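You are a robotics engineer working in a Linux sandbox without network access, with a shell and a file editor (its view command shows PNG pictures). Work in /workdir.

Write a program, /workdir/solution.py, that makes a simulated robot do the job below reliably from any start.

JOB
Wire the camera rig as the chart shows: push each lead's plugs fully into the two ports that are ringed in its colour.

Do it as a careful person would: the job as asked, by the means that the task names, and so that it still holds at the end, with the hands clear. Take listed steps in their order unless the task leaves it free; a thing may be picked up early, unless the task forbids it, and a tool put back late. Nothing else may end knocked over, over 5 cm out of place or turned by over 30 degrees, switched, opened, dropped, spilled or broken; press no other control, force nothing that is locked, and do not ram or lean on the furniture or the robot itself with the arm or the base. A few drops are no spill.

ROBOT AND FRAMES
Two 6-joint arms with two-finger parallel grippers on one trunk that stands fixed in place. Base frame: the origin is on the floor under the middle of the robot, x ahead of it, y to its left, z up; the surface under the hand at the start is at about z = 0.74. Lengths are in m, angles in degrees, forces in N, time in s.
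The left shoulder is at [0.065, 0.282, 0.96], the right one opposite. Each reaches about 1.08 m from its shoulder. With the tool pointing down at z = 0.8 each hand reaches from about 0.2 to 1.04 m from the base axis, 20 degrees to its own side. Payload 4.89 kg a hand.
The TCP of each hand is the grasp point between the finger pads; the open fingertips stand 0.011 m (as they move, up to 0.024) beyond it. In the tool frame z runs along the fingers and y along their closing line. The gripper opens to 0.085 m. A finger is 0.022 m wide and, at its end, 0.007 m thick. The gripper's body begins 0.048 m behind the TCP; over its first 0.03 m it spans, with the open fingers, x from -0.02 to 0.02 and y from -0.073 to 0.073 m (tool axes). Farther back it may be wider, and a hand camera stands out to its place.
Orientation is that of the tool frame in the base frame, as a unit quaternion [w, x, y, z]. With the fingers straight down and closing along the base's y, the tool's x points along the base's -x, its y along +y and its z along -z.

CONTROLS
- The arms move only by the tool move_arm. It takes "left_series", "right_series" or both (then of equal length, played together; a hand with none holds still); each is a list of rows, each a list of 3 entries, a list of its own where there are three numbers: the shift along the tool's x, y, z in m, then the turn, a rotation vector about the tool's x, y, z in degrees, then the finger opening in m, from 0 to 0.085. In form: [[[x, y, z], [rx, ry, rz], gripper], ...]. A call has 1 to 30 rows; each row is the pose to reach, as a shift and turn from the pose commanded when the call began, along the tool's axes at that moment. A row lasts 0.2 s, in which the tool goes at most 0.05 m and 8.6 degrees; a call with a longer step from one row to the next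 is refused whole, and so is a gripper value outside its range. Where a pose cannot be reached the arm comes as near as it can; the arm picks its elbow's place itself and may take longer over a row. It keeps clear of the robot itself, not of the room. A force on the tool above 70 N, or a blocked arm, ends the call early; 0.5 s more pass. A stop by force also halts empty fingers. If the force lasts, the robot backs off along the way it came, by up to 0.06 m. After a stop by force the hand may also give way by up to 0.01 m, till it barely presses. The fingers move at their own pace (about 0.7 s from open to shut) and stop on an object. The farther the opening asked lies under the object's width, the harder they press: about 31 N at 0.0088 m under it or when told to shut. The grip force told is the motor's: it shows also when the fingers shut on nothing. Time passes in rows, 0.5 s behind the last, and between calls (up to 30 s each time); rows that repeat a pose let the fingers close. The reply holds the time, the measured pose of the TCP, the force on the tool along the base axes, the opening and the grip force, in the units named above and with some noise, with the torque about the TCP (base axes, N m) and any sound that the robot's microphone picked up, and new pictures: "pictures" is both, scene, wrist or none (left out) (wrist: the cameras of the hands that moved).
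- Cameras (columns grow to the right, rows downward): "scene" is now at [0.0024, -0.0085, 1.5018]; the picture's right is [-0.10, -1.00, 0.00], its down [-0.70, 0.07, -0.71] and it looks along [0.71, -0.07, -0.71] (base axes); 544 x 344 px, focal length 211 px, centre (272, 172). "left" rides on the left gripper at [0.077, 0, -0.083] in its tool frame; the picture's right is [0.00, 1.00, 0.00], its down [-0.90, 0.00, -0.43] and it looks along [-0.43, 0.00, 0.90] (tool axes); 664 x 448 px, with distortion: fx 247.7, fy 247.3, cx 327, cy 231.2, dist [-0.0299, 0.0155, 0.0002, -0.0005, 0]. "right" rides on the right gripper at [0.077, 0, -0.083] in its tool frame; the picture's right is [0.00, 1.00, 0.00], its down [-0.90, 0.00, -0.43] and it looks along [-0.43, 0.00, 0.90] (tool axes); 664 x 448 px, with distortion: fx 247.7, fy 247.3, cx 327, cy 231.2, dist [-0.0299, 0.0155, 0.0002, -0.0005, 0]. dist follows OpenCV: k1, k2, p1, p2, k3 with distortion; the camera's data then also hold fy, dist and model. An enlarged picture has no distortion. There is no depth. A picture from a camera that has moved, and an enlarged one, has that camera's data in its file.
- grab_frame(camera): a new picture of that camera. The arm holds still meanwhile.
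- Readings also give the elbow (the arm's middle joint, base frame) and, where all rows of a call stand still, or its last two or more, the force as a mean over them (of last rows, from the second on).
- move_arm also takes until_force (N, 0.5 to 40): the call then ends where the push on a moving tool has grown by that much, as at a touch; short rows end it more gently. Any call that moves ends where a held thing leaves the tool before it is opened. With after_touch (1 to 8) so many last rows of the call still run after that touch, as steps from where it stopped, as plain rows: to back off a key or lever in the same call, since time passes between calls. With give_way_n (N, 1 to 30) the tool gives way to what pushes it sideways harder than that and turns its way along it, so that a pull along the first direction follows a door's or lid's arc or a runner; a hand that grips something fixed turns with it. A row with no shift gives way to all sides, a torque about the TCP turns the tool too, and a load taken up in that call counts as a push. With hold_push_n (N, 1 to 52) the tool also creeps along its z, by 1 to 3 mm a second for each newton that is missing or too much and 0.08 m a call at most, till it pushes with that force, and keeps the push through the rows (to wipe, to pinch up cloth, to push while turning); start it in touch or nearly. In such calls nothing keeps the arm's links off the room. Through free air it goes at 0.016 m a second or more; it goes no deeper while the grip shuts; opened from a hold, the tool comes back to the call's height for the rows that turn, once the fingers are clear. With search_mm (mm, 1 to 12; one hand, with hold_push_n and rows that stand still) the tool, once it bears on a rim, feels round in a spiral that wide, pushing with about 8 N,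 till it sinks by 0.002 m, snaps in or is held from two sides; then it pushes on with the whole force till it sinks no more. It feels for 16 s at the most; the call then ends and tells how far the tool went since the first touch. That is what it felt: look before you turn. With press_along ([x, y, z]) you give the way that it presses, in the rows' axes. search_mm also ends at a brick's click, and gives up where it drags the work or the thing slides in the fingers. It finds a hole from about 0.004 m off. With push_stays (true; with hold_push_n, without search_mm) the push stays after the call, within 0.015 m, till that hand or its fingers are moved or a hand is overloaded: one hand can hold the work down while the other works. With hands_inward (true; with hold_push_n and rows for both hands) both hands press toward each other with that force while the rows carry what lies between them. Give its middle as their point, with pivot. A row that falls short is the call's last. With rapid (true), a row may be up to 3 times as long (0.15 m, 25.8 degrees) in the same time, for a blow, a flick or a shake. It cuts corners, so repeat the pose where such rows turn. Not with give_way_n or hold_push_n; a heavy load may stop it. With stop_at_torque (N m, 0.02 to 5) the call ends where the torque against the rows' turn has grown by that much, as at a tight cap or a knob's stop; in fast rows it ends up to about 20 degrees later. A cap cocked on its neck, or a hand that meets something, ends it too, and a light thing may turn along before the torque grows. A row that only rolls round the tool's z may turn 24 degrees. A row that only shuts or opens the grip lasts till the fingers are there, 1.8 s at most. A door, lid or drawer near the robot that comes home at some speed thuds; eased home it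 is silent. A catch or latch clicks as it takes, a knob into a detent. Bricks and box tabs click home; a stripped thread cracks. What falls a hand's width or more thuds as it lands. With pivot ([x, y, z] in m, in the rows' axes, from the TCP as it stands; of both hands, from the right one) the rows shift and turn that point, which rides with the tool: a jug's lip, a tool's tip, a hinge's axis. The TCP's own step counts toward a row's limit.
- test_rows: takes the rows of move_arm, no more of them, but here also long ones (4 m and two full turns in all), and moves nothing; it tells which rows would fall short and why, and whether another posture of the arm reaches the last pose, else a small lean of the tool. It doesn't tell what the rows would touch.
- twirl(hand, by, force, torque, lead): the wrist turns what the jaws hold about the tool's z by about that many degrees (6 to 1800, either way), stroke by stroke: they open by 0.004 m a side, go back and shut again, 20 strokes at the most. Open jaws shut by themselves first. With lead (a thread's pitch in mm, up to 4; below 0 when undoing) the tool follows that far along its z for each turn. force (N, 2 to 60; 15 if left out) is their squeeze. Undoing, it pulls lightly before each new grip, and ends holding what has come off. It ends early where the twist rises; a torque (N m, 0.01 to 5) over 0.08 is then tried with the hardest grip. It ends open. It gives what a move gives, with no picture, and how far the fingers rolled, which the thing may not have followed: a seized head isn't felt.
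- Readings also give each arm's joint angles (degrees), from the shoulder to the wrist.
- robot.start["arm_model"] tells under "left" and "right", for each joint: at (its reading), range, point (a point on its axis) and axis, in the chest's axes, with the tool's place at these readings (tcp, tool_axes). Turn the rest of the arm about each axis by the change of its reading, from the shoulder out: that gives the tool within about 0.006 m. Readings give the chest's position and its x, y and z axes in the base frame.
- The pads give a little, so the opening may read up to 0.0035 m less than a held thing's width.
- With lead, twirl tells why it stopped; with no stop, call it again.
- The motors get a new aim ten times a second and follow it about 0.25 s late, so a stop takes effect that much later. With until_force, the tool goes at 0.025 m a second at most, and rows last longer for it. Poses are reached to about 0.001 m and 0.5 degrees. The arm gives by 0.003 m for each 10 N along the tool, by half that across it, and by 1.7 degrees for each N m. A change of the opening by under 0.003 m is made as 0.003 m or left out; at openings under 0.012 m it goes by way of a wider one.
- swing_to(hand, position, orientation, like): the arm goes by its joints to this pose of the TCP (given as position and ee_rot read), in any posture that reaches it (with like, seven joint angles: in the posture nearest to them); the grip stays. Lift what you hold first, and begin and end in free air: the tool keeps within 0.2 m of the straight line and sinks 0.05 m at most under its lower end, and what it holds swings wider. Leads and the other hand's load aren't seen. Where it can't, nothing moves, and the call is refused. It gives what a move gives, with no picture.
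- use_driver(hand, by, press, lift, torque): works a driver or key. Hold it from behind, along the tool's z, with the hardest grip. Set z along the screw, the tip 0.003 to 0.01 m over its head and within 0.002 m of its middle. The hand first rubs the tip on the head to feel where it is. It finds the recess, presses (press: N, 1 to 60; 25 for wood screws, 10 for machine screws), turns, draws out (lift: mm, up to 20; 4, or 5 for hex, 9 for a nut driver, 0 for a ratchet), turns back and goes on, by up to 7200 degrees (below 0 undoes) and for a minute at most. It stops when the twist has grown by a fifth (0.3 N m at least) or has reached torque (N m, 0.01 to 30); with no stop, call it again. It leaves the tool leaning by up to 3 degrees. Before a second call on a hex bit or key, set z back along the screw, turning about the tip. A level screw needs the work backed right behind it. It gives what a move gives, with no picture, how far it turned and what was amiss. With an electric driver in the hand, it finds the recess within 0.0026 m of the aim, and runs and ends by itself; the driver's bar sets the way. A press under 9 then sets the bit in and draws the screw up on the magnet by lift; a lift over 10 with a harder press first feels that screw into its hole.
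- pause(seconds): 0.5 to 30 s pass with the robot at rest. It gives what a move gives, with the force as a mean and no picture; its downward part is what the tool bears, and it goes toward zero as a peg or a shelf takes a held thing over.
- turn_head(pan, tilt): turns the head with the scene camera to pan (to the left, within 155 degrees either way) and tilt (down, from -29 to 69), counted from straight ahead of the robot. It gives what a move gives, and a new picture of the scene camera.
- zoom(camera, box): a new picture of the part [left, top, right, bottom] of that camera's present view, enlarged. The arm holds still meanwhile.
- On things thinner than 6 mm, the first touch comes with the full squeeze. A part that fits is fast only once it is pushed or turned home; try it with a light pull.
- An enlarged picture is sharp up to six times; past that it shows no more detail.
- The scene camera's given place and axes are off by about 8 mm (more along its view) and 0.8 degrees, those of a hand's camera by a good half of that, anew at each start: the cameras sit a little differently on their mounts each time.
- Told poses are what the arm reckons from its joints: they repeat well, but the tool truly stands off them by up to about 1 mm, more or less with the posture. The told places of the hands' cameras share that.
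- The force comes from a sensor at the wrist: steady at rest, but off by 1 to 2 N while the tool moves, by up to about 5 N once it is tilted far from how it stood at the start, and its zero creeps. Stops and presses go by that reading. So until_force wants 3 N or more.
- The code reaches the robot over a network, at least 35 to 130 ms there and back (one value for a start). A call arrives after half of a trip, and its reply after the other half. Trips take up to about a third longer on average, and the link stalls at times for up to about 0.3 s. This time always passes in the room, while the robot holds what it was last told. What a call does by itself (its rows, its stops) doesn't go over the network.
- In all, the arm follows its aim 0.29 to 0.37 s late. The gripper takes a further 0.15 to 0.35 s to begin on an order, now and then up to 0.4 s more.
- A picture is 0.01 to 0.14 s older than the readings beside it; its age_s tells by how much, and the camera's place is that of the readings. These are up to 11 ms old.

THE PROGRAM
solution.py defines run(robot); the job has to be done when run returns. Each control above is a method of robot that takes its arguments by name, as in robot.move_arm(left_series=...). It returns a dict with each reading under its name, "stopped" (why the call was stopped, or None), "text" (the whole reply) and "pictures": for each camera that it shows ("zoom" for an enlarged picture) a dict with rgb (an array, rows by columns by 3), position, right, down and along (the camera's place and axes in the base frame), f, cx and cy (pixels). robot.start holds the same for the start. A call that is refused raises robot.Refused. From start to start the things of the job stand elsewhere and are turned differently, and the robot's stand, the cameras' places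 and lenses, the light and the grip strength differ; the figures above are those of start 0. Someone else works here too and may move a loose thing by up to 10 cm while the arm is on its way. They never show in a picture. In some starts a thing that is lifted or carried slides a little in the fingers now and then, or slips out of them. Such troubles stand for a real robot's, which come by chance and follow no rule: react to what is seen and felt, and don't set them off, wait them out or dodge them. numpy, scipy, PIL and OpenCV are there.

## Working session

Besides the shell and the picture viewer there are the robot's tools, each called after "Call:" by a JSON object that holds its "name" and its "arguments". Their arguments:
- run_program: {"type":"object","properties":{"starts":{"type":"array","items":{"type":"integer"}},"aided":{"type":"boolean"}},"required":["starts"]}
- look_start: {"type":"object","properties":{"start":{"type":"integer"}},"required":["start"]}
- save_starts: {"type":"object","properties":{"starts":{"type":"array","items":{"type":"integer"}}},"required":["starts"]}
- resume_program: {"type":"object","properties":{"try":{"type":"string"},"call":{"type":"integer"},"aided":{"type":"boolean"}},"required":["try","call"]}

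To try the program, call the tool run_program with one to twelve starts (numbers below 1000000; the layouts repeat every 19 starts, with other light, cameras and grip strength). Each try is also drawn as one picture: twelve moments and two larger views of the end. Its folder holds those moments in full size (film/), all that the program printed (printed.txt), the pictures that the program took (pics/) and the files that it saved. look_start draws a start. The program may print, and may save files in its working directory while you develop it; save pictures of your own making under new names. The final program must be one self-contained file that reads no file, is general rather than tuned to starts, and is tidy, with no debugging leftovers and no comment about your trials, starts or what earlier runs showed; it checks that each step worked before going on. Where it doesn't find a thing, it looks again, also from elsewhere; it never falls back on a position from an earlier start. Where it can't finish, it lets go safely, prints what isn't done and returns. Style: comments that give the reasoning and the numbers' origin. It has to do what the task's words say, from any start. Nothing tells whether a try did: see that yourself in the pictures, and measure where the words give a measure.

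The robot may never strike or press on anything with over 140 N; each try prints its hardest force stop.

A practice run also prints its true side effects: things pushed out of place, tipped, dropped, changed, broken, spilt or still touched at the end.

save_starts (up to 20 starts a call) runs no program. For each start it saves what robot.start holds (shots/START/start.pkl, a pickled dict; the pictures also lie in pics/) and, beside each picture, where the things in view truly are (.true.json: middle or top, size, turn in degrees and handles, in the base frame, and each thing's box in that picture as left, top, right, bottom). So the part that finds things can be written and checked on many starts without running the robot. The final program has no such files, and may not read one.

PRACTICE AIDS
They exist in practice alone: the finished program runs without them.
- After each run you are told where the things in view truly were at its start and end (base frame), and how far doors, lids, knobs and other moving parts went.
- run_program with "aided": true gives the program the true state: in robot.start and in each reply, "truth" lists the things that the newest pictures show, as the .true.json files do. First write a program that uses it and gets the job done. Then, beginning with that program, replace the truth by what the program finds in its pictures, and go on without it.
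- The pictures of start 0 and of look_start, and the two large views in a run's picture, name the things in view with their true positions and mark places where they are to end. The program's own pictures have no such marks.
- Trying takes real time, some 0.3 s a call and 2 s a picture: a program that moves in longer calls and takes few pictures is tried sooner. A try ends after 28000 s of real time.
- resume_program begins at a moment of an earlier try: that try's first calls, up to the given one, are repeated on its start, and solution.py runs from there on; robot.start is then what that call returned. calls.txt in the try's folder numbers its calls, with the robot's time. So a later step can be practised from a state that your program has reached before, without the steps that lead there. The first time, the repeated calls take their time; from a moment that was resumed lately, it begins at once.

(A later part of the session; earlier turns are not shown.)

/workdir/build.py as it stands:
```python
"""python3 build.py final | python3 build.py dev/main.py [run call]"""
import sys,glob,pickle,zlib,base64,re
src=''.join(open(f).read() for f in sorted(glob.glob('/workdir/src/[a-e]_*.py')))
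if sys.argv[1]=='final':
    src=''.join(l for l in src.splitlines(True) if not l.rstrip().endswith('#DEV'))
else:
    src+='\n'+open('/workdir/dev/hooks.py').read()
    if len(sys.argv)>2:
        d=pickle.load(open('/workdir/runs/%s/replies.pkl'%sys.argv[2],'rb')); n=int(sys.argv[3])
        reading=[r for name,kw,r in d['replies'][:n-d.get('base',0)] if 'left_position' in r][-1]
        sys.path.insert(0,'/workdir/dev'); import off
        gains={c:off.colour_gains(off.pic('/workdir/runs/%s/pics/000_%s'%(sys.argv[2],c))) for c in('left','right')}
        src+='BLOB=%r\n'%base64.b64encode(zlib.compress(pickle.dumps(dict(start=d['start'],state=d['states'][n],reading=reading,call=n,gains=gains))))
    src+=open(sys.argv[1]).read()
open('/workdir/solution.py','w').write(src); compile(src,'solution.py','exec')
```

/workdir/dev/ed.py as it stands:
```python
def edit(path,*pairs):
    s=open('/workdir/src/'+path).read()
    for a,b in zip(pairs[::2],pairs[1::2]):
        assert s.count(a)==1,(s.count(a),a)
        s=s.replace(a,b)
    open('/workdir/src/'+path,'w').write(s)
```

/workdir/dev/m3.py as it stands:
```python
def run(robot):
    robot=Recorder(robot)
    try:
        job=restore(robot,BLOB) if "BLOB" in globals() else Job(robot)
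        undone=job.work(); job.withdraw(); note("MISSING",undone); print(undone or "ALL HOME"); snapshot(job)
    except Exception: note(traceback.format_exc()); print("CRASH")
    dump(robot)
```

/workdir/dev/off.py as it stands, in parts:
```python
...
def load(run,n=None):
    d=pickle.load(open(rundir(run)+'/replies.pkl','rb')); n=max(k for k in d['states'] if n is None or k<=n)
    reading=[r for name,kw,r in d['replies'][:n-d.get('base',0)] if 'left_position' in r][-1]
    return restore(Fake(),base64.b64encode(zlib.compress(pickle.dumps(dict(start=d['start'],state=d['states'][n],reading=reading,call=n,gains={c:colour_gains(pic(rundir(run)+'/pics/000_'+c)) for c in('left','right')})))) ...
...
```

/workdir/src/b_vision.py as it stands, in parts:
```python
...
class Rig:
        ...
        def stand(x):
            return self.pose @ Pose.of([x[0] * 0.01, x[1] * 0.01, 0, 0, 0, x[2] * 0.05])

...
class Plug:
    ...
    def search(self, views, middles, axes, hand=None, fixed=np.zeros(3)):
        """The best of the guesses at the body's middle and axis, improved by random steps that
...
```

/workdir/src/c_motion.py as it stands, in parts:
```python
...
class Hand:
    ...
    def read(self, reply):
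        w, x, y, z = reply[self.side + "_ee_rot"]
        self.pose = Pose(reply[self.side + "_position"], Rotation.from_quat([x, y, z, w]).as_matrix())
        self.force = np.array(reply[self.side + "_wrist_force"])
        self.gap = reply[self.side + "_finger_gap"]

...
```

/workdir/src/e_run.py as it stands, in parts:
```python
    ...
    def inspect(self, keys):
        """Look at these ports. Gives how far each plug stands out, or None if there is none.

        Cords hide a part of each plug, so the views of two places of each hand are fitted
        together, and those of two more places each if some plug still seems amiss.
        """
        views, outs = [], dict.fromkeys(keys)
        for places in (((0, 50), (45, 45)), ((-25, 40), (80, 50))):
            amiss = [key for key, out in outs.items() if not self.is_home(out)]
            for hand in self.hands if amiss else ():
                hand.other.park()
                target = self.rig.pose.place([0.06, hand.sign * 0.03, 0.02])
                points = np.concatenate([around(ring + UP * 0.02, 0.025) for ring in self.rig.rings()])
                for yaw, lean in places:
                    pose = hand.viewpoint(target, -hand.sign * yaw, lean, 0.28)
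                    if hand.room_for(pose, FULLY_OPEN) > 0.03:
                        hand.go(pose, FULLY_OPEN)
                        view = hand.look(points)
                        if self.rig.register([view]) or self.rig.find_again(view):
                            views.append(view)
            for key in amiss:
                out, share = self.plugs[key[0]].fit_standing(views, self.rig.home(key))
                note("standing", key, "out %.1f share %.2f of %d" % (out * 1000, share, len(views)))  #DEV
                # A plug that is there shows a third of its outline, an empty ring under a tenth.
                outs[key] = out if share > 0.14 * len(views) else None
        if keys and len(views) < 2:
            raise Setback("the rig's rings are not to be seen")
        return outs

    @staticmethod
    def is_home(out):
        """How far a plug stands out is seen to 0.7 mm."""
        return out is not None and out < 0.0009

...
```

View /workdir/dev/m1.png

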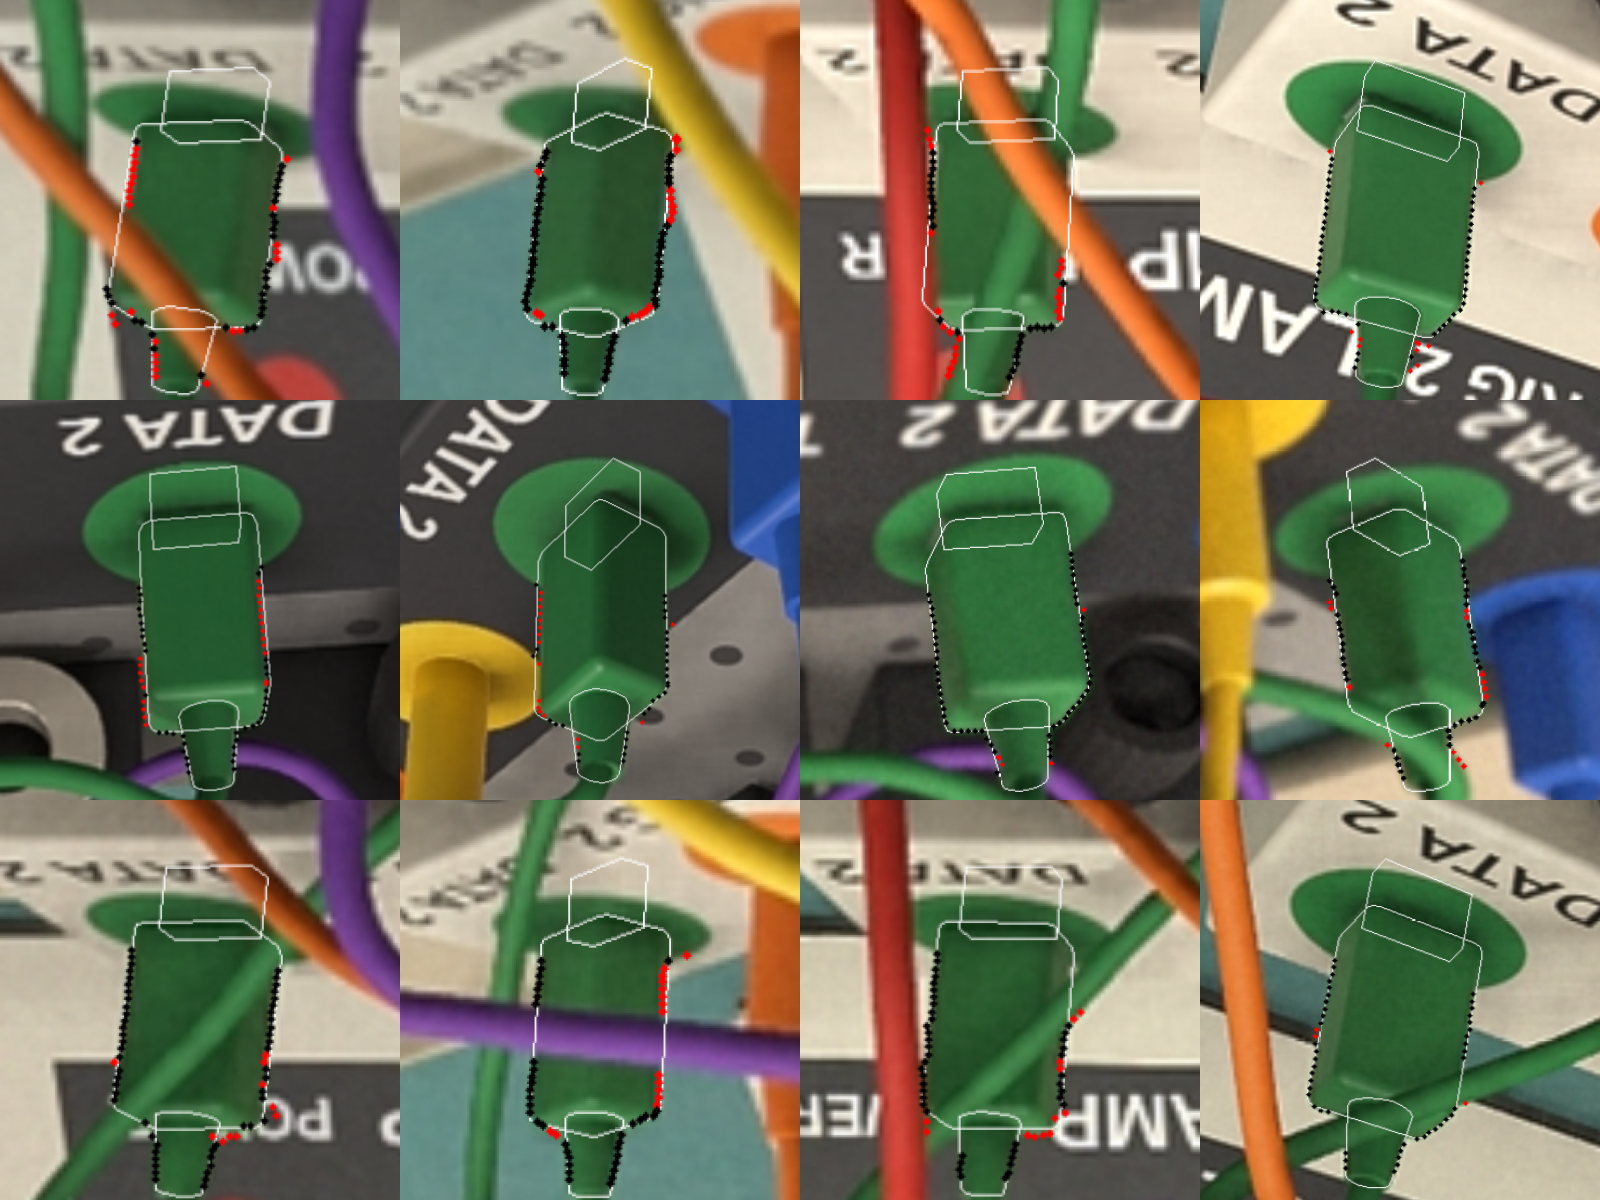

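```bash
cd /workdir && cat > /tmp/q9.py <<'E'
import pickle,re,numpy as np
rows=pickle.load(open('/tmp/stand.pkl','rb')); A=[]
for s in range(2000,2012):
    last=None; seen=set()
    for l in open('/workdir/runs/022_start%d/log.txt'%s):
        m=re.search(r'push left (\S+) off .* F \[(.*)\] turn',l)
        if m: last=(float(m[1]),float(m[2].split()[2]))
        m=re.search(r"DONE \('(\w+)', '(\w+)'\)",l)
        if m and m.groups() not in seen:
            seen.add(m.groups()); outs=[round(r[6],1) for r in rows if r[0]==s and r[2]==m.groups()]
            A.append((s,m[1],m[2],*last,outs))
for a in A:
    if a[3]>0.6 or max(a[5])>0.45 or a[4]<7: print(*a)
print(np.percentile([a[3] for a in A],[0,5,25,50,75,95,100]),np.percentile([a[4] for a in A],[0,5,25,50,75,95,100]))
print(np.corrcoef([[a[3],a[4],a[5][0]] for a in A],rowvar=False).round(2))
for c in('red','purple','yellow','orange','blue','green'):
  for row in('hub','device'):
    o=[x for a in A if a[1:3]==(c,row) for x in a[5]]; print(c,row,'%.2f %.2f'%(np.median(o),np.std(o)),end=' | ')
  print()
E
python3 /tmp/q9.py; ls shots/1000; head -c 600 shots/1000/pics/*scene*.true.json
```

```text
2000 purple device 0.3 15.9 [np.float64(0.1), np.float64(0.5)]
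2000 green device 0.8 6.3 [np.float64(-0.1), np.float64(-0.4)]
2000 red hub 0.8 10.0 [np.float64(-0.0)]
2001 green device 0.2 11.2 [np.float64(0.1), np.float64(1.1), np.float64(0.9)]
2001 purple hub 0.3 9.6 [np.float64(0.5)]
2002 red device 0.7 10.9 [np.float64(-0.5), np.float64(-0.4)]
2002 green device 0.7 10.9 [np.float64(-0.4), np.float64(0.3)]
2002 green hub 0.7 8.6 [np.float64(0.4)]
2004 green hub 0.7 9.8 [np.float64(0.2), np.float64(0.2)]
2004 purple hub -0.5 13.3 [np.float64(1.0), np.float64(1.0), np.float64(1.2), np.float64(1.2), np.float64(0.1)]
2005 purple hub 0.1 13.0 [np.float64(0.5)]
2006 green hub -0.6 11.3 [np.float64(0.8)]
2008 red device 0.8 9.8 [np.float64(-0.1), np.float64(-0.2)]
2008 green device 0.9 11.7 [np.float64(-0.0), np.float64(-0.1)]
2008 green hub 0.7 11.8 [np.float64(0.1)]
2008 orange hub 0.9 9.1 [np.float64(0.1)]
2008 red hub 0.8 10.8 [np.float64(-0.4)]
2010 yellow device -0.2 14.9 [np.float64(0.0), np.float64(0.6)]
2011 red hub 0.7 11.6 [np.float64(-0.2)]
[-1.3 -0.9 -0.4  0.   0.3  0.7  0.9] [ 6.3    8.715 10.175 12.2   14.425 16.    17.2  ]
[[ 1.   -0.23  0.1 ]
 [-0.23  1.    0.07]
 [ 0.1   0.07  1.  ]]
red hub -0.30 0.11 | red device -0.20 0.27 | 
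purple hub 0.20 0.45 | purple device 0.00 0.20 | 
yellow hub 0.10 0.15 | yellow device 0.20 0.32 | 
orange hub 0.20 0.11 | orange device 0.10 0.21 | 
blue hub 0.00 0.14 | blue device 0.00 0.16 | 
green hub 0.20 0.19 | green device -0.25 0.39 | 
pics
start.pkl
{"time_s": 0.0, "things": [{"name": "blue lead", "centre": [0.759, 0.515, 0.746], "corners": [[0.662, 0.532, 0.75], [0.664, 0.492, 0.75], [0.839, 0.504, 0.746], [0.838, 0.532, 0.746]], "top_z": 0.75, "box": [167, 160, 188, 186]}, {"name": "blue plug", "centre": [0.641, 0.531, 0.75], "size": [0.016, 0.012, 0.047], "yaw": -88.0, "tilt": 90, "foot_top_z": [0.744, 0.756], "box": [162, 186, 168, 194]}, {"name": "blue plug", "centre": [0.642, 0.491, 0.75], "size": [0.016, 0.012, 0.047], "yaw": -88.0, "tilt": 90, "foot_top_z": [0.744, 0.756], "box": [171, 186, 177, 195]}, {"name": "yellow lead", "cen
```

```bash
cd /workdir && cat > /tmp/e1.py <<'E'
exec(open('/workdir/dev/ed.py').read())
edit('e_run.py' if 'def is_home' in open('/workdir/src/e_run.py').read() else 'd_job.py',
'''"""How far a plug stands out is seen to 0.7 mm."""''','''"""How far a plug stands out is seen to 0.6 mm at worst."""''',
'out < 0.0009','out < 0.0007',
'A plug that is there shows a third of its outline, an empty ring under a tenth.','A plug that is there shows about half of its outline, an empty ring next to none.',
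'0.14 * len(views)','0.15 * len(views)')
E
python3 /tmp/e1.py && python3 build.py dev/m3.py
```

```text
(no output)
```

Call:
{"name": "run_program", "arguments": {"starts": [2012,2013,2014,2015,2016,2017,2018,2019,2020,2021,2022,2023]}}

```text
start 2012: the program ran to its end; ended at 581 s after 387 calls; force stops 0; side effects: none; picture: runs/023_start2012/film.png
truly, at the start (base frame, m): blue lead middle [0.694, 0.418, 0.746]; blue plug middle [0.576, 0.423, 0.75], turned -82.0 degrees; blue plug middle [0.581, 0.383, 0.75], turned -82.0 degrees; yellow lead middle [0.705, 0.337, 0.746]; yellow plug middle [0.584, 0.341, 0.75], turned -82.0 degrees; yellow plug middle [0.589, 0.302, 0.75], turned -82.0 degrees; purple lead middle [0.716, 0.256, 0.746]; purple plug middle [0.597, 0.26, 0.75], turned -82.0 degrees; purple plug middle [0.602, 0.221, 0.75], turned -82.0 degrees; red lead middle [0.71, -0.254, 0.746]; red plug middle [0.594, -0.224, 0.75], turned -95.0 degrees; red plug middle [0.591, -0.264, 0.75], turned -95.0 degrees; orange lead middle [0.703, -0.336, 0.746]; orange plug middle [0.585, -0.306, 0.75], turned -95.0 degrees; orange plug middle [0.582, -0.345, 0.75], turned -95.0 degrees; green lead middle [0.696, -0.418, 0.746]
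truly, at the end (base frame, m): blue lead middle [0.734, 0.107, 0.896]; blue plug middle [0.672, 0.111, 0.795], turned 87.0 degrees; blue plug middle [0.787, 0.131, 0.807], turned -93.0 degrees; yellow lead middle [0.711, 0.097, 0.872]; yellow plug middle [0.668, 0.023, 0.792], turned -154.0 degrees; yellow plug middle [0.785, 0.087, 0.804], turned -90.0 degrees; purple lead middle [0.729, 0.037, 0.876]; purple plug middle [0.664, -0.065, 0.794], turned -159.0 degrees; purple plug middle [0.782, 0.027, 0.812], turned -92.0 degrees; red lead middle [0.764, -0.122, 0.855]; red plug middle [0.779, -0.037, 0.8], turned -94.0 degrees; red plug middle [0.662, -0.109, 0.794], turned -24.0 degrees; orange lead middle [0.708, -0.092, 0.842]; orange plug middle [0.776, -0.097, 0.804], turned -98.0 degrees; orange plug middle [0.666, -0.021, 0.792], turned -31.0 degrees; green lead middle [0.735, -0.05, 0.814]
ALL HOME

start 2013: the program ran to its end; ended at 633 s after 432 calls; force stops 0; side effects: none; picture: runs/023_start2013/film.png
truly, at the start (base frame, m): blue lead middle [0.827, 0.458, 0.746]; blue plug middle [0.71, 0.477, 0.75], turned -90.0 degrees; blue plug middle [0.71, 0.437, 0.75], turned -90.0 degrees; yellow lead middle [0.828, 0.376, 0.746]; yellow plug middle [0.708, 0.395, 0.75], turned -90.0 degrees; yellow plug middle [0.708, 0.355, 0.75], turned -90.0 degrees; purple lead middle [0.829, 0.294, 0.746]; purple plug middle [0.711, 0.313, 0.75], turned -90.0 degrees; purple plug middle [0.711, 0.273, 0.75], turned -90.0 degrees; red lead middle [0.811, -0.185, 0.746]; red plug middle [0.693, -0.168, 0.75], turned -89.0 degrees; red plug middle [0.694, -0.208, 0.75], turned -89.0 degrees; orange lead middle [0.813, -0.267, 0.746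]; orange plug middle [0.693, -0.25, 0.75], turned -89.0 degrees; orange plug middle [0.694, -0.29, 0.75], turned -89.0 degrees; green lead middle [0.815, -0.349, 0.746]
truly, at the end (base frame, m): blue lead middle [0.841, 0.172, 0.849]; blue plug middle [0.776, 0.168, 0.795], turned 92.0 degrees; blue plug middle [0.889, 0.197, 0.807], turned -87.0 degrees; yellow lead middle [0.839, 0.156, 0.845]; yellow plug middle [0.779, 0.08, 0.792], turned -151.0 degrees; yellow plug middle [0.891, 0.154, 0.804], turned -85.0 degrees; purple lead middle [0.855, 0.109, 0.846]; purple plug middle [0.782, -0.007, 0.794], turned -159.0 degrees; purple plug middle [0.893, 0.094, 0.812], turned -87.0 degrees; red lead middle [0.875, -0.057, 0.81]; red plug middle [0.895, 0.03, 0.8], turned -85.0 degrees; red plug middle [0.784, -0.052, 0.794], turned -31.0 degrees; orange lead middle [0.854, -0.056, 0.827]; orange plug middle [0.897, -0.03, 0.804], turned -91.0 degrees; orange plug middle [0.781, 0.036, 0.792], turned -26.0 degrees; green lead middle [0.852, 0.012, 0.812]
ALL HOME

start 2014: the program ran to its end; ended at 594 s after 389 calls; force stops 0; side effects: none; picture: runs/023_start2014/film.png
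truly, at the start (base frame, m): blue lead middle [0.781, 0.366, 0.746]; blue plug middle [0.665, 0.392, 0.75], turned -93.0 degrees; blue plug middle [0.663, 0.352, 0.75], turned -93.0 degrees; yellow lead middle [0.777, 0.284, 0.746]; yellow plug middle [0.658, 0.311, 0.75], turned -93.0 degrees; yellow plug middle [0.656, 0.271, 0.75], turned -93.0 degrees; purple lead middle [0.772, 0.202, 0.746]; purple plug middle [0.656, 0.229, 0.75], turned -93.0 degrees; purple plug middle [0.654, 0.189, 0.75], turned -93.0 degrees; red lead middle [0.755, -0.292, 0.746]; red plug middle [0.637, -0.277, 0.75], turned -88.0 degrees; red plug middle [0.639, -0.317, 0.75], turned -88.0 degrees; orange lead middle [0.759, -0.374, 0.746]; orange plug middle [0.638, -0.359, 0.75], turned -88.0 degrees; orange plug middle [0.64, -0.399, 0.75], turned -88.0 degrees; green lead middle [0.762, -0.456, 0.746]
truly, at the end (base frame, m): blue lead middle [0.818, 0.061, 0.855]; blue plug middle [0.754, 0.069, 0.795], turned 89.0 degrees; blue plug middle [0.869, 0.092, 0.807], turned -90.0 degrees; yellow lead middle [0.838, -0.029, 0.874]; yellow plug middle [0.752, -0.019, 0.792], turned -157.0 degrees; yellow plug middle [0.868, 0.048, 0.804], turned -93.0 degrees; purple lead middle [0.83, 0.002, 0.85]; purple plug middle [0.75, -0.106, 0.794], turned -165.0 degrees; purple plug middle [0.867, -0.011, 0.812], turned -90.0 degrees; red lead middle [0.85, -0.162, 0.856]; red plug middle [0.865, -0.076, 0.8], turned -93.0 degrees; red plug middle [0.749, -0.151, 0.794], turned -19.0 degrees; orange lead middle [0.807, -0.155, 0.819]; orange plug middle [0.863, -0.136, 0.804], turned -95.0 degrees; orange plug middle [0.751, -0.063, 0.792], turned -15.0 degrees; green lead middle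 [0.82, -0.094, 0.813]
ALL HOME

start 2015: the program ran to its end; ended at 585 s after 409 calls; force stops 0; side effects: none; picture: runs/023_start2015/film.png
truly, at the start (base frame, m): blue lead middle [0.717, 0.361, 0.746]; blue plug middle [0.6, 0.382, 0.75], turned -91.0 degrees; blue plug middle [0.599, 0.342, 0.75], turned -91.0 degrees; yellow lead middle [0.716, 0.279, 0.746]; yellow plug middle [0.596, 0.3, 0.75], turned -91.0 degrees; yellow plug middle [0.596, 0.26, 0.75], turned -91.0 degrees; purple lead middle [0.715, 0.197, 0.746]; purple plug middle [0.598, 0.218, 0.75], turned -91.0 degrees; purple plug middle [0.597, 0.178, 0.75], turned -91.0 degrees; red lead middle [0.712, -0.289, 0.746]; red plug middle [0.594, -0.271, 0.75], turned -89.0 degrees; red plug middle [0.595, -0.311, 0.75], turned -89.0 degrees; orange lead middle [0.714, -0.371, 0.746]; orange plug middle [0.594, -0.353, 0.75], turned -89.0 degrees; orange plug middle [0.594, -0.393, 0.75], turned -89.0 degrees; green lead middle [0.715, -0.453, 0.746]
truly, at the end (base frame, m): blue lead middle [0.741, 0.072, 0.85]; blue plug middle [0.675, 0.073, 0.795], turned 87.0 degrees; blue plug middle [0.79, 0.094, 0.807], turned -91.0 degrees; yellow lead middle [0.735, 0.055, 0.838]; yellow plug middle [0.672, -0.016, 0.792], turned -155.0 degrees; yellow plug middle [0.788, 0.05, 0.804], turned -94.0 degrees; purple lead middle [0.75, 0.007, 0.846]; purple plug middle [0.668, -0.103, 0.794], turned -166.0 degrees; purple plug middle [0.786, -0.01, 0.812], turned -91.0 degrees; red lead middle [0.769, -0.159, 0.853]; red plug middle [0.783, -0.074, 0.8], turned -91.0 degrees; red plug middle [0.667, -0.147, 0.794], turned -22.0 degrees; orange lead middle [0.724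, -0.152, 0.811]; orange plug middle [0.781, -0.134, 0.804], turned -92.0 degrees; orange plug middle [0.67, -0.059, 0.792], turned -25.0 degrees; green lead middle [0.74, -0.087, 0.812]
ALL HOME

start 2016: the program ran to its end; ended at 605 s after 429 calls; force stops 0; side effects: none; picture: runs/023_start2016/film.png
truly, at the start (base frame, m): blue lead middle [0.81, 0.463, 0.746]; blue plug middle [0.692, 0.475, 0.75], turned -86.0 degrees; blue plug middle [0.694, 0.435, 0.75], turned -86.0 degrees; yellow lead middle [0.816, 0.381, 0.746]; yellow plug middle [0.695, 0.393, 0.75], turned -86.0 degrees; yellow plug middle [0.698, 0.353, 0.75], turned -86.0 degrees; purple lead middle [0.822, 0.3, 0.746]; purple plug middle [0.703, 0.311, 0.75], turned -86.0 degrees; purple plug middle [0.706, 0.271, 0.75], turned -86.0 degrees; red lead middle [0.823, -0.2, 0.746]; red plug middle [0.705, -0.18, 0.75], turned -90.0 degrees; red plug middle [0.705, -0.22, 0.75], turned -90.0 degrees; orange lead middle [0.823, -0.282, 0.746]; orange plug middle [0.703, -0.262, 0.75], turned -90.0 degrees; orange plug middle [0.703, -0.302, 0.75], turned -90.0 degrees; green lead middle [0.822, -0.364, 0.746]
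truly, at the end (base frame, m): blue lead middle [0.804, 0.205, 0.899]; blue plug middle [0.747, 0.156, 0.795], turned -93.0 degrees; blue plug middle [0.861, 0.179, 0.807], turned -90.0 degrees; yellow lead middle [0.794, 0.087, 0.898]; yellow plug middle [0.744, 0.069, 0.792], turned -161.0 degrees; yellow plug middle [0.86, 0.135, 0.804], turned -91.0 degrees; purple lead middle [0.795, 0.049, 0.902]; purple plug middle [0.741, -0.019, 0.794], turned -161.0 degrees; purple plug middle [0.858, 0.075, 0.812], turned -94.0 degrees; red lead middle [0.841, -0.074, 0.86]; red plug middle [0.856, 0.011, 0.8], turned -93.0 degrees; red plug middle [0.74, -0.063, 0.794], turned -23.0 degrees; orange lead middle [0.796, -0.071, 0.828]; orange plug middle [0.855, -0.049, 0.804], turned -93.0 degrees; orange plug middle [0.743, 0.025, 0.792], turned -30.0 degrees; green lead middle [0.812, -0.004, 0.811]
ALL HOME

start 2017: the program ran to its end; ended at 584 s after 402 calls; force stops 0; side effects: none; picture: runs/023_start2017/film.png
truly, at the start (base frame, m): blue lead middle [0.808, 0.427, 0.746]; blue plug middle [0.691, 0.449, 0.75], turned -91.0 degrees; blue plug middle [0.691, 0.409, 0.75], turned -91.0 degrees; yellow lead middle [0.807, 0.345, 0.746]; yellow plug middle [0.688, 0.367, 0.75], turned -91.0 degrees; yellow plug middle [0.687, 0.327, 0.75], turned -91.0 degrees; purple lead middle [0.806, 0.263, 0.746]; purple plug middle [0.689, 0.285, 0.75], turned -91.0 degrees; purple plug middle [0.688, 0.245, 0.75], turned -91.0 degrees; red lead middle [0.802, -0.252, 0.746]; red plug middle [0.686, -0.224, 0.75], turned -94.0 degrees; red plug middle [0.684, -0.264, 0.75], turned -94.0 degrees; orange lead middle [0.797, -0.333, 0.746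]; orange plug middle [0.679, -0.306, 0.75], turned -94.0 degrees; orange plug middle [0.676, -0.346, 0.75], turned -94.0 degrees; green lead middle [0.791, -0.416, 0.746]
truly, at the end (base frame, m): blue lead middle [0.811, 0.164, 0.898]; blue plug middle [0.754, 0.111, 0.795], turned -89.0 degrees; blue plug middle [0.868, 0.138, 0.807], turned -89.0 degrees; yellow lead middle [0.802, 0.047, 0.897]; yellow plug middle [0.755, 0.023, 0.792], turned -165.0 degrees; yellow plug middle [0.868, 0.094, 0.804], turned -90.0 degrees; purple lead middle [0.805, 0.013, 0.9]; purple plug middle [0.755, -0.065, 0.794], turned -159.0 degrees; purple plug middle [0.869, 0.034, 0.812], turned -87.0 degrees; red lead middle [0.858, -0.116, 0.853]; red plug middle [0.869, -0.03, 0.8], turned -90.0 degrees; red plug middle [0.756, -0.109, 0.794], turned -18.0 degrees; orange lead middle [0.802, -0.09, 0.846]; orange plug middle [0.87, -0.09, 0.804], turned -92.0 degrees; orange plug middle [0.755, -0.021, 0.792], turned -27.0 degrees; green lead middle [0.826, -0.048, 0.812]
ALL HOME

start 2018: the program ran to its end; ended at 580 s after 390 calls; force stops 0; side effects: none; picture: runs/023_start2018/film.png
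truly, at the start (base frame, m): blue lead middle [0.714, 0.364, 0.746]; blue plug middle [0.598, 0.391, 0.75], turned -93.0 degrees; blue plug middle [0.596, 0.351, 0.75], turned -93.0 degrees; yellow lead middle [0.709, 0.282, 0.746]; yellow plug middle [0.591, 0.309, 0.75], turned -93.0 degrees; yellow plug middle [0.589, 0.269, 0.75], turned -93.0 degrees; purple lead middle [0.705, 0.2, 0.746]; purple plug middle [0.588, 0.227, 0.75], turned -93.0 degrees; purple plug middle [0.586, 0.187, 0.75], turned -93.0 degrees; red lead middle [0.702, -0.302, 0.746]; red plug middle [0.585, -0.281, 0.75], turned -90.0 degrees; red plug middle [0.585, -0.321, 0.75], turned -90.0 degrees; orange lead middle [0.702, -0.384, 0.746]; orange plug middle [0.582, -0.363, 0.75], turned -90.0 degrees; orange plug middle [0.582, -0.403, 0.75], turned -90.0 degrees; green lead middle [0.701, -0.466, 0.746]
truly, at the end (base frame, m): blue lead middle [0.722, 0.031, 0.9]; blue plug middle [0.66, 0.05, 0.795], turned -88.0 degrees; blue plug middle [0.773, 0.08, 0.807], turned -87.0 degrees; yellow lead middle [0.708, 0.017, 0.898]; yellow plug middle [0.663, -0.038, 0.792], turned -152.0 degrees; yellow plug middle [0.775, 0.036, 0.804], turned -87.0 degrees; purple lead middle [0.71, -0.024, 0.879]; purple plug middle [0.666, -0.126, 0.794], turned -161.0 degrees; purple plug middle [0.777, -0.024, 0.812], turned -85.0 degrees; red lead middle [0.771, -0.174, 0.854]; red plug middle [0.779, -0.088, 0.8], turned -89.0 degrees; red plug middle [0.668, -0.17, 0.794], turned -19.0 degrees; orange lead middle [0.713, -0.149, 0.842]; orange plug middle [0.781, -0.148, 0.804], turned -90.0 degrees; orange plug middle [0.665, -0.082, 0.792], turned -20.0 degrees; green lead middle [0.737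, -0.109, 0.813]
ALL HOME

start 2019: the program ran to its end; ended at 571 s after 421 calls; force stops 0; side effects: none; picture: runs/023_start2019/film.png
truly, at the start (base frame, m): blue lead middle [0.759, 0.471, 0.746]; blue plug middle [0.64, 0.483, 0.75], turned -86.0 degrees; blue plug middle [0.643, 0.443, 0.75], turned -86.0 degrees; yellow lead middle [0.765, 0.39, 0.746]; yellow plug middle [0.644, 0.401, 0.75], turned -86.0 degrees; yellow plug middle [0.647, 0.361, 0.75], turned -86.0 degrees; purple lead middle [0.772, 0.308, 0.746]; purple plug middle [0.653, 0.319, 0.75], turned -86.0 degrees; purple plug middle [0.656, 0.279, 0.75], turned -86.0 degrees; red lead middle [0.782, -0.194, 0.746]; red plug middle [0.665, -0.17, 0.75], turned -92.0 degrees; red plug middle [0.663, -0.21, 0.75], turned -92.0 degrees; orange lead middle [0.778, -0.276, 0.746]; orange plug middle [0.659, -0.252, 0.75], turned -92.0 degrees; orange plug middle [0.658, -0.292, 0.75], turned -92.0 degrees; green lead middle [0.775, -0.359, 0.746]
truly, at the end (base frame, m): blue lead middle [0.762, 0.143, 0.899]; blue plug middle [0.703, 0.165, 0.795], turned -90.0 degrees; blue plug middle [0.817, 0.191, 0.807], turned -89.0 degrees; yellow lead middle [0.752, 0.101, 0.9]; yellow plug middle [0.703, 0.077, 0.792], turned -160.0 degrees; yellow plug middle [0.817, 0.147, 0.804], turned -91.0 degrees; purple lead middle [0.755, 0.069, 0.901]; purple plug middle [0.703, -0.011, 0.794], turned -164.0 degrees; purple plug middle [0.817, 0.087, 0.812], turned -85.0 degrees; red lead middle [0.806, -0.063, 0.851]; red plug middle [0.817, 0.023, 0.8], turned -91.0 degrees; red plug middle [0.703, -0.055, 0.794], turned -14.0 degrees; orange lead middle [0.75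, -0.034, 0.846]; orange plug middle [0.817, -0.037, 0.804], turned -93.0 degrees; orange plug middle [0.703, 0.033, 0.792], turned -25.0 degrees; green lead middle [0.743, 0.009, 0.877]
ALL HOME

start 2020: the program ran to its end; ended at 1265 s after 906 calls; force stops 0; side effects: none; picture: runs/023_start2020/film.png
truly, at the start (base frame, m): blue lead middle [0.677, 0.501, 0.746]; blue plug middle [0.56, 0.523, 0.75], turned -91.0 degrees; blue plug middle [0.559, 0.483, 0.75], turned -91.0 degrees; yellow lead middle [0.676, 0.42, 0.746]; yellow plug middle [0.556, 0.441, 0.75], turned -91.0 degrees; yellow plug middle [0.556, 0.401, 0.75], turned -91.0 degrees; purple lead middle [0.675, 0.338, 0.746]; purple plug middle [0.558, 0.359, 0.75], turned -91.0 degrees; purple plug middle [0.557, 0.319, 0.75], turned -91.0 degrees; red lead middle [0.652, -0.145, 0.746]; red plug middle [0.534, -0.124, 0.75], turned -91.0 degrees; red plug middle [0.534, -0.164, 0.75], turned -91.0 degrees; orange lead middle [0.651, -0.227, 0.746]; orange plug middle [0.531, -0.206, 0.75], turned -91.0 degrees; orange plug middle [0.53, -0.246, 0.75], turned -91.0 degrees; green lead middle [0.649, -0.31, 0.746]
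truly, at the end (base frame, m): blue lead middle [0.416, 0.204, 0.819]; blue plug middle [0.394, 0.125, 0.795], turned 134.0 degrees; blue plug middle [0.463, 0.218, 0.809], turned -48.0 degrees; yellow lead middle [0.443, 0.273, 0.826]; yellow plug middle [0.535, 0.308, 0.751], turned -113.0 degrees; yellow plug middle [0.49, 0.188, 0.806], turned -52.0 degrees; purple lead middle [0.465, 0.224, 0.814]; purple plug middle [0.463, 0.301, 0.746], turned -100.0 degrees; purple plug middle [0.531, 0.144, 0.812], turned -46.0 degrees; red lead middle [0.627, 0.007, 0.83]; red plug middle [0.575, 0.097, 0.8], turned -46.0 degrees; red plug middle [0.544, -0.038, 0.794], turned 9.0 degrees; orange lead middle [0.591, 0.009, 0.842]; orange plug middle [0.615, 0.053, 0.804], turned -50.0 degrees; orange plug middle [0.484, 0.027, 0.792], turned 20.0 degrees; green lead middle [0.535, 0.031, 0.882]
the hub's purple plug: the plug and its ring could not be made out
the hub's purple plug: the hand has no clear way
the hub's purple plug: the plug does not lie as it was seen
the hub's purple plug: the rig's rings are not to be seen
the hub's red plug: the rig's rings are not to be seen
the hub's red plug: the plug does not lie as it was seen
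the hub's red plug: the fingers met something over the plug
the hub's red plug: the rig's rings are not to be seen
the check: the rig's rings are not to be seen
the check: the rig's rings are not to be seen
the hub's purple plug: the rig's rings are not to be seen
the hub's purple plug: the rig's rings are not to be seen
the hub's purple plug: the rig's rings are not to be seen
the hub's red plug: the plug does not lie as it was seen
the hub's red plug: the rig's rings are not to be seen
the hub's red plug: the rig's rings are not to be seen
the check: the rig's rings are not to be seen
the check: the rig's rings are not to be seen
the hub's purple plug: the hand has no clear way
the hub's purple plug: the hand has no clear way
the device's blue plug: the rig's rings are not to be seen
the device's blue plug: the rig's rings are not to be seen
the hub's purple plug: the hand has no clear way
the hub's purple plug: the hand has no clear way
["the device's orange plug is not home", "the hub's yellow plug is not home", "the device's yellow plug is not home", "the hub's green plug is not home", "the device's blue plug is not home", "the hub's purple plug is not home"]

start 2021: the program ran to its end; ended at 594 s after 416 calls; force stops 0; side effects: none; picture: runs/023_start2021/film.png
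truly, at the start (base frame, m): blue lead middle [0.756, 0.375, 0.746]; blue plug middle [0.639, 0.394, 0.75], turned -90.0 degrees; blue plug middle [0.639, 0.355, 0.75], turned -90.0 degrees; yellow lead middle [0.757, 0.293, 0.746]; yellow plug middle [0.637, 0.312, 0.75], turned -90.0 degrees; yellow plug middle [0.637, 0.272, 0.75], turned -90.0 degrees; purple lead middle [0.757, 0.211, 0.746]; purple plug middle [0.639, 0.23, 0.75], turned -90.0 degrees; purple plug middle [0.639, 0.19, 0.75], turned -90.0 degrees; red lead middle [0.763, -0.288, 0.746]; red plug middle [0.644, -0.273, 0.75], turned -88.0 degrees; red plug middle [0.646, -0.313, 0.75], turned -88.0 degrees; orange lead middle [0.766, -0.37, 0.746]; orange plug middle [0.645, -0.355, 0.75], turned -88.0 degrees; orange plug middle [0.647, -0.395, 0.75], turned -88.0 degrees; green lead middle [0.769, -0.452, 0.746]
truly, at the end (base frame, m): blue lead middle [0.727, 0.076, 0.875]; blue plug middle [0.683, 0.065, 0.795], turned -93.0 degrees; blue plug middle [0.798, 0.086, 0.807], turned -90.0 degrees; yellow lead middle [0.73, 0.043, 0.874]; yellow plug middle [0.68, -0.023, 0.792], turned -169.0 degrees; yellow plug middle [0.796, 0.042, 0.804], turned -92.0 degrees; purple lead middle [0.741, -0.003, 0.867]; purple plug middle [0.676, -0.111, 0.794], turned -162.0 degrees; purple plug middle [0.794, -0.017, 0.812], turned -93.0 degrees; red lead middle [0.778, -0.167, 0.859]; red plug middle [0.792, -0.082, 0.801], turned -95.0 degrees; red plug middle [0.676, -0.155, 0.794], turned -15.0 degrees; orange lead middle [0.707, -0.14, 0.845]; orange plug middle [0.789, -0.141, 0.804], turned -91.0 degrees; orange plug middle [0.678, -0.067, 0.792], turned -18.0 degrees; green lead middle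 [0.718, -0.117, 0.82]
ALL HOME

start 2022: the program ran to its end; ended at 659 s after 436 calls; force stops 0; side effects: none; picture: runs/023_start2022/film.png
truly, at the start (base frame, m): blue lead middle [0.792, 0.47, 0.746]; blue plug middle [0.674, 0.485, 0.75], turned -87.0 degrees; blue plug middle [0.676, 0.445, 0.75], turned -87.0 degrees; yellow lead middle [0.796, 0.389, 0.746]; yellow plug middle [0.675, 0.403, 0.75], turned -87.0 degrees; yellow plug middle [0.677, 0.363, 0.75], turned -87.0 degrees; purple lead middle [0.8, 0.307, 0.746]; purple plug middle [0.681, 0.321, 0.75], turned -87.0 degrees; purple plug middle [0.683, 0.281, 0.75], turned -87.0 degrees; red lead middle [0.812, -0.184, 0.746]; red plug middle [0.694, -0.171, 0.75], turned -87.0 degrees; red plug middle [0.696, -0.211, 0.75], turned -87.0 degrees; orange lead middle [0.817, -0.266, 0.746]; orange plug middle [0.696, -0.253, 0.75], turned -87.0 degrees; orange plug middle [0.699, -0.293, 0.75], turned -87.0 degrees; green lead middle [0.822, -0.348, 0.746]
truly, at the end (base frame, m): blue lead middle [0.851, 0.174, 0.848]; blue plug middle [0.786, 0.172, 0.795], turned 90.0 degrees; blue plug middle [0.9, 0.199, 0.807], turned -89.0 degrees; yellow lead middle [0.848, 0.158, 0.839]; yellow plug middle [0.786, 0.084, 0.792], turned -157.0 degrees; yellow plug middle [0.9, 0.155, 0.804], turned -91.0 degrees; purple lead middle [0.864, 0.111, 0.846]; purple plug middle [0.787, -0.003, 0.794], turned -165.0 degrees; purple plug middle [0.9, 0.095, 0.812], turned -82.0 degrees; red lead middle [0.88, -0.055, 0.808]; red plug middle [0.901, 0.031, 0.8], turned -92.0 degrees; red plug middle [0.787, -0.048, 0.794], turned -34.0 degrees; orange lead middle [0.859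, -0.051, 0.824]; orange plug middle [0.901, -0.029, 0.804], turned -93.0 degrees; orange plug middle [0.787, 0.04, 0.792], turned -11.0 degrees; green lead middle [0.857, 0.014, 0.812]
ALL HOME

start 2023: the program ran to its end; ended at 655 s after 438 calls; force stops 0; side effects: none; picture: runs/023_start2023/film.png
truly, at the start (base frame, m): blue lead middle [0.812, 0.432, 0.746]; blue plug middle [0.694, 0.446, 0.75], turned -87.0 degrees; blue plug middle [0.696, 0.406, 0.75], turned -87.0 degrees; yellow lead middle [0.817, 0.351, 0.746]; yellow plug middle [0.696, 0.364, 0.75], turned -87.0 degrees; yellow plug middle [0.698, 0.324, 0.75], turned -87.0 degrees; purple lead middle [0.821, 0.269, 0.746]; purple plug middle [0.702, 0.282, 0.75], turned -87.0 degrees; purple plug middle [0.705, 0.242, 0.75], turned -87.0 degrees; red lead middle [0.812, -0.257, 0.746]; red plug middle [0.694, -0.236, 0.75], turned -90.0 degrees; red plug middle [0.694, -0.276, 0.75], turned -91.0 degrees; orange lead middle [0.811, -0.339, 0.746]; orange plug middle [0.692, -0.318, 0.75], turned -90.0 degrees; orange plug middle [0.691, -0.358, 0.75], turned -91.0 degrees; green lead middle [0.81, -0.421, 0.746]
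truly, at the end (base frame, m): blue lead middle [0.865, 0.146, 0.832]; blue plug middle [0.792, 0.11, 0.795], turned 89.0 degrees; blue plug middle [0.906, 0.132, 0.807], turned -91.0 degrees; yellow lead middle [0.856, 0.109, 0.841]; yellow plug middle [0.788, 0.022, 0.792], turned -160.0 degrees; yellow plug middle [0.905, 0.088, 0.804], turned -88.0 degrees; purple lead middle [0.859, 0.052, 0.842]; purple plug middle [0.785, -0.065, 0.794], turned -126.0 degrees; purple plug middle [0.903, 0.029, 0.812], turned -90.0 degrees; red lead middle [0.876, -0.122, 0.811]; red plug middle [0.9, -0.036, 0.8], turned -90.0 degrees; red plug middle [0.783, -0.109, 0.794], turned -36.0 degrees; orange lead middle [0.855, -0.118, 0.829]; orange plug middle [0.898, -0.096, 0.804], turned -95.0 degrees; orange plug middle [0.787, -0.022, 0.792], turned -24.0 degrees; green lead middle [0.826, -0.04, 0.833]
ALL HOME
```

```bash
cd /workdir && grep -n "" runs/023_start2020/log.txt | awk -F: '$1>150' | cut -d: -f2- | sed 's/mid \[[^]]*\] //' | cut -c1-170 | awk '/SETBACK/{n++} n<4' | tail -75
```

```text
 392.6 #281   push left 13.5 off [-0.62  0.18] F [ 0.1 -0.4 -0.7] turn 0.37 
 393.7 #282    call left 3  ['left hand out of reach, approached as far as the arm can: row 2 (row 2: the arm would meet'] F [-0.5  4.3  0.7] gap 0.0119
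 393.7 #282   push left 13.5 off [-0.62  0.18] F [ 0.   0.2 -0.3] turn 0.37 
 394.8 #283    call left 3  ['left hand out of reach, approached as far as the arm can: row 2 (row 2: the arm would meet'] F [-0.5  3.5  0.8] gap 0.0119
 394.8 #283   push left 13.5 off [-0.62  0.18] F [ 0.  -0.6 -0.2] turn 0.37 
 396.0 #284    call left 3  ['left hand out of reach, approached as far as the arm can: row 2 (row 2: the arm would meet'] F [-0.3  3.7  0.2] gap 0.0119
 396.0 #284   push left 13.5 off [-0.62  0.18] F [ 0.2 -0.4 -0.8] turn 0.37 
 397.1 #285    call left 3  ['left hand out of reach, approached as far as the arm can: row 2 (row 2: the arm would meet'] F [-0.6  3.6  0.6] gap 0.0119
 397.1 #285   push left 13.5 off [-0.62  0.18] F [-0.1 -0.5 -0.4] turn 0.37 
 398.2 #286    call left 3  ['left hand out of reach, approached as far as the arm can: row 2 (row 2: the arm would meet'] F [-0.4  4.1  0.8] gap 0.0119
 398.2 #286   push left 13.5 off [-0.62  0.18] F [ 0.1  0.  -0.2] turn 0.37 
 399.4 #287    call left 3  ['left hand out of reach, approached as far as the arm can: row 2 (row 2: the arm would meet'] F [-0.1  3.7  0.4] gap 0.0119
 405.2 #293 register [4, 5] 9 rig mm/deg [-0.07  0.05  0.  ] nudges [-1.3  0.5 -0.  -0.3 -0.6 -0.2  0.   0.9  1.  -0.1  0.1  0. ]
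 405.2 #293 sight ('blue', 'hub') share 0.86 moved in hand [-0.3 -0.   0.1] [ 0.1 -0.   0. ] y -0.3 spare 4.0
 408.6 #295   push left 10.4 off [ 0.75 -0.16] F [0. 0. 0.] turn 0.33 
 409.9 #296   push left 7.6 off [-0.15 -0.18] F [-0.5  0.   4.4] turn 0.48 
 411.2 #297   push left 5.7 off [-0.48  0.14] F [-1.6 -0.2  9.8] turn 0.42 
 412.6 #298    call left 3  ['heard: snap'] F [-1.2  3.5  9.1] gap 0.0119
 412.6 #298   push left 0.8 off [-0.45  0.34] F [-0.5  0.   8.8] turn 0.33 snap
 416.6 #301 DONE ('blue', 'hub')
 422.7 #305 lying yellow left rig [ 22. 295.] tail -38 pitch -3 roll 0 share 1.00
 422.7 #305 ready grasp tilt 40 back 21.0 spare 4.9 depth 0.00
 425.5 #307 lying2 yellow rig [ 23. 295.] tail -37 pitch -1 roll 0 share 0.98
 425.5 #307 ready grasp tilt 40 back 21.0 spare 4.9 depth 0.00
 430.3 #310 descent short -2.4 miss [-0.1 -0.1 -2.4] z 4.1 [-1.7 -2.9  4.3]
 434.1 #314 register [9] 9 rig mm/deg [-0.29  0.28 -0.02] nudges [-0.  -0.1  0.1 -0.1  0.2  0.2]
 443.0 #319 register [6, 6] 12 rig mm/deg [-0.06 -0.37 -0.02] nudges [ 0.8  0.8 -0.4 -0.8  0.2 -0.  -0.5 -0.9 -0.4  0.3 -0.3  0. ]
 443.0 #319 sight ('yellow', 'hub') share 0.97 moved in hand [-0.5  0.5 -0.5] [-0.   1.5 -0. ] y 0.5 spare 4.2
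 446.4 #321   push left 15.6 off [ 0.04 -0.34] F [0. 0. 0.] turn 0.08 
 447.7 #322   push left 11.7 off [-0.36 -0.01] F [-0.5  2.   1.7] turn 0.05 
 449.0 #323   push left 9.8 off [-0.52  0.36] F [0.1 1.8 5.5] turn 0.24 
 450.4 #324   push left 6.2 off [-0.34  0.16] F [-2.3  1.8  6.9] turn 0.15 
 451.7 #325   push left 5.2 off [-0.42  0.07] F [-2.4 -0.9 12.1] turn 0.26 
 453.1 #326    call left 3  ['heard: snap'] F [0.5 4.6 9.9] gap 0.0119
 453.1 #326   push left 0.4 off [-0.24  0.36] F [ 0.8  2.4 11.4] turn 0.11 snap
 457.1 #329 DONE ('yellow', 'hub')
 462.6 #333 lying orange right rig [  25. -292.] tail 35 pitch -4 roll 0 share 1.00
 462.6 #333 ready grasp tilt 40 back 21.0 spare 4.9 depth 0.00
 465.3 #335 lying2 orange rig [  25. -291.] tail 34 pitch -1 roll 0 share 0.96
 465.3 #335 ready grasp tilt 40 back 21.0 spare 4.9 depth 0.00
 470.2 #338    call right 5 stopped in row 5 (right hand): the force on the tool changed by as muc [] F [-0.5  2.4  0.6] gap 0.0191
 470.2 #338 descent short -1.5 miss [ 0.5 -0.4 -1.5] z 3.6 [-0.5  2.4  0.6]
 474.2 #342 register [11] 11 rig mm/deg [ 0.47  0.22 -0.01] nudges [-0.   0.4 -0.3 -0.5 -0.  -0. ]
 481.3 #346 register [5, 6] 11 rig mm/deg [-0.62 -0.07  0.01] nudges [ 0.7  0.2  1.6 -0.1  0.1  0.4 -1.7  0.3 -0.  -0.  -1.  -0.5]
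 481.3 #346 sight ('orange', 'hub') share 0.95 moved in hand [0.  0.8 0.3] [0.  1.8 0. ] y 0.8 spare 5.0
 484.6 #348   push left 15.3 off [ 0.05 -0.03] F [0. 0. 0.] turn 0.08 
 486.0 #349   push left 11.4 off [-0.15 -0.1 ] F [-0.2  0.6  0.8] turn 0.14 
 487.3 #350   push left 9.7 off [-0.11  0.07] F [-0.3  0.   4.1] turn 0.25 
 488.6 #351   push left 5.8 off [-0.06  0.06] F [ 0.4 -0.5  5. ] turn 0.28 
 490.0 #352   push left 4.5 off [0.25 0.08] F [-3.  -0.8 10.7] turn 0.70 
 491.3 #353   push left 3.3 off [0.31 0.06] F [ 2.2 -0.4 14.9] turn 0.37 
 492.7 #354    call right 3  ['heard: snap'] F [-1.9 -0.9 14.8] gap 0.0119
 492.7 #354   push left -0.4 off [-0.09 -0.03] F [-0.5  1.2 14.3] turn 0.27 snap
 496.7 #357 DONE ('orange', 'hub')
 502.2 #361 lying purple left rig [ 11. 227.] tail -29 pitch -4 roll 0 share 1.00
 502.2 #361 ready grasp tilt 40 back 21.0 spare 4.9 depth 0.00
 504.7 #363 lying2 purple rig [ 12. 227.] tail -29 pitch -5 roll 0 share 1.00
 504.7 #363 ready grasp tilt 40 back 21.0 spare 4.9 depth 0.00
 509.5 #366 descent short -2.5 miss [ 0.   0.1 -2.5] z 3.9 [-2.  -2.4  3.5]
 513.3 #370 register [9] 9 rig mm/deg [-0.02  0.57 -0.  ] nudges [-0.   0.2 -0.1  0.2  0.2  0.3]
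 526.3 #381 SETBACK the hub's purple plug the plug and its ring could not be made out
 536.4 #384 put down short -0.2
 543.8 #390 lying purple left rig [ 21. 106.] tail -39 pitch 49 roll 11 share 0.00
 543.8 #391 lying purple left rig [  1. 208.] tail 109 pitch 9 roll 0 share 0.88
 543.8 #391 any grasp (40, 4, np.float64(0.0)) least depth 0.00
 547.3 #393 lying2 purple rig [  2. 207.] tail 109 pitch 7 roll 1 share 0.89
 547.3 #393 any grasp (-20, 4, np.float64(0.0)) least depth 0.00
 547.3 #393 spot rig [-40. 239.] tail -35 pitch -0 roll 0 15
 553.6 #396 descent short -3.3 miss [-0.1 -0.2 -3.3] z 13.1 [0.  2.5 0.7]
 557.6 #399 SETBACK the hub's purple plug the hand has no clear way
 557.6 #399 SETBACK in put_down the hand has no clear way
 564.0 #404 lying purple left rig [ 77. -10.] tail 120 pitch 7 roll 1 share 0.36
 564.0 #405 lying purple left rig [ 16. 103.] tail -64 pitch 48 roll 4 share 0.56
 564.0 #405 any grasp None least depth 2.37
 567.6 #407 lying2 purple rig [21. 94.] tail -63 pitch 35 roll 3 share 0.00
```

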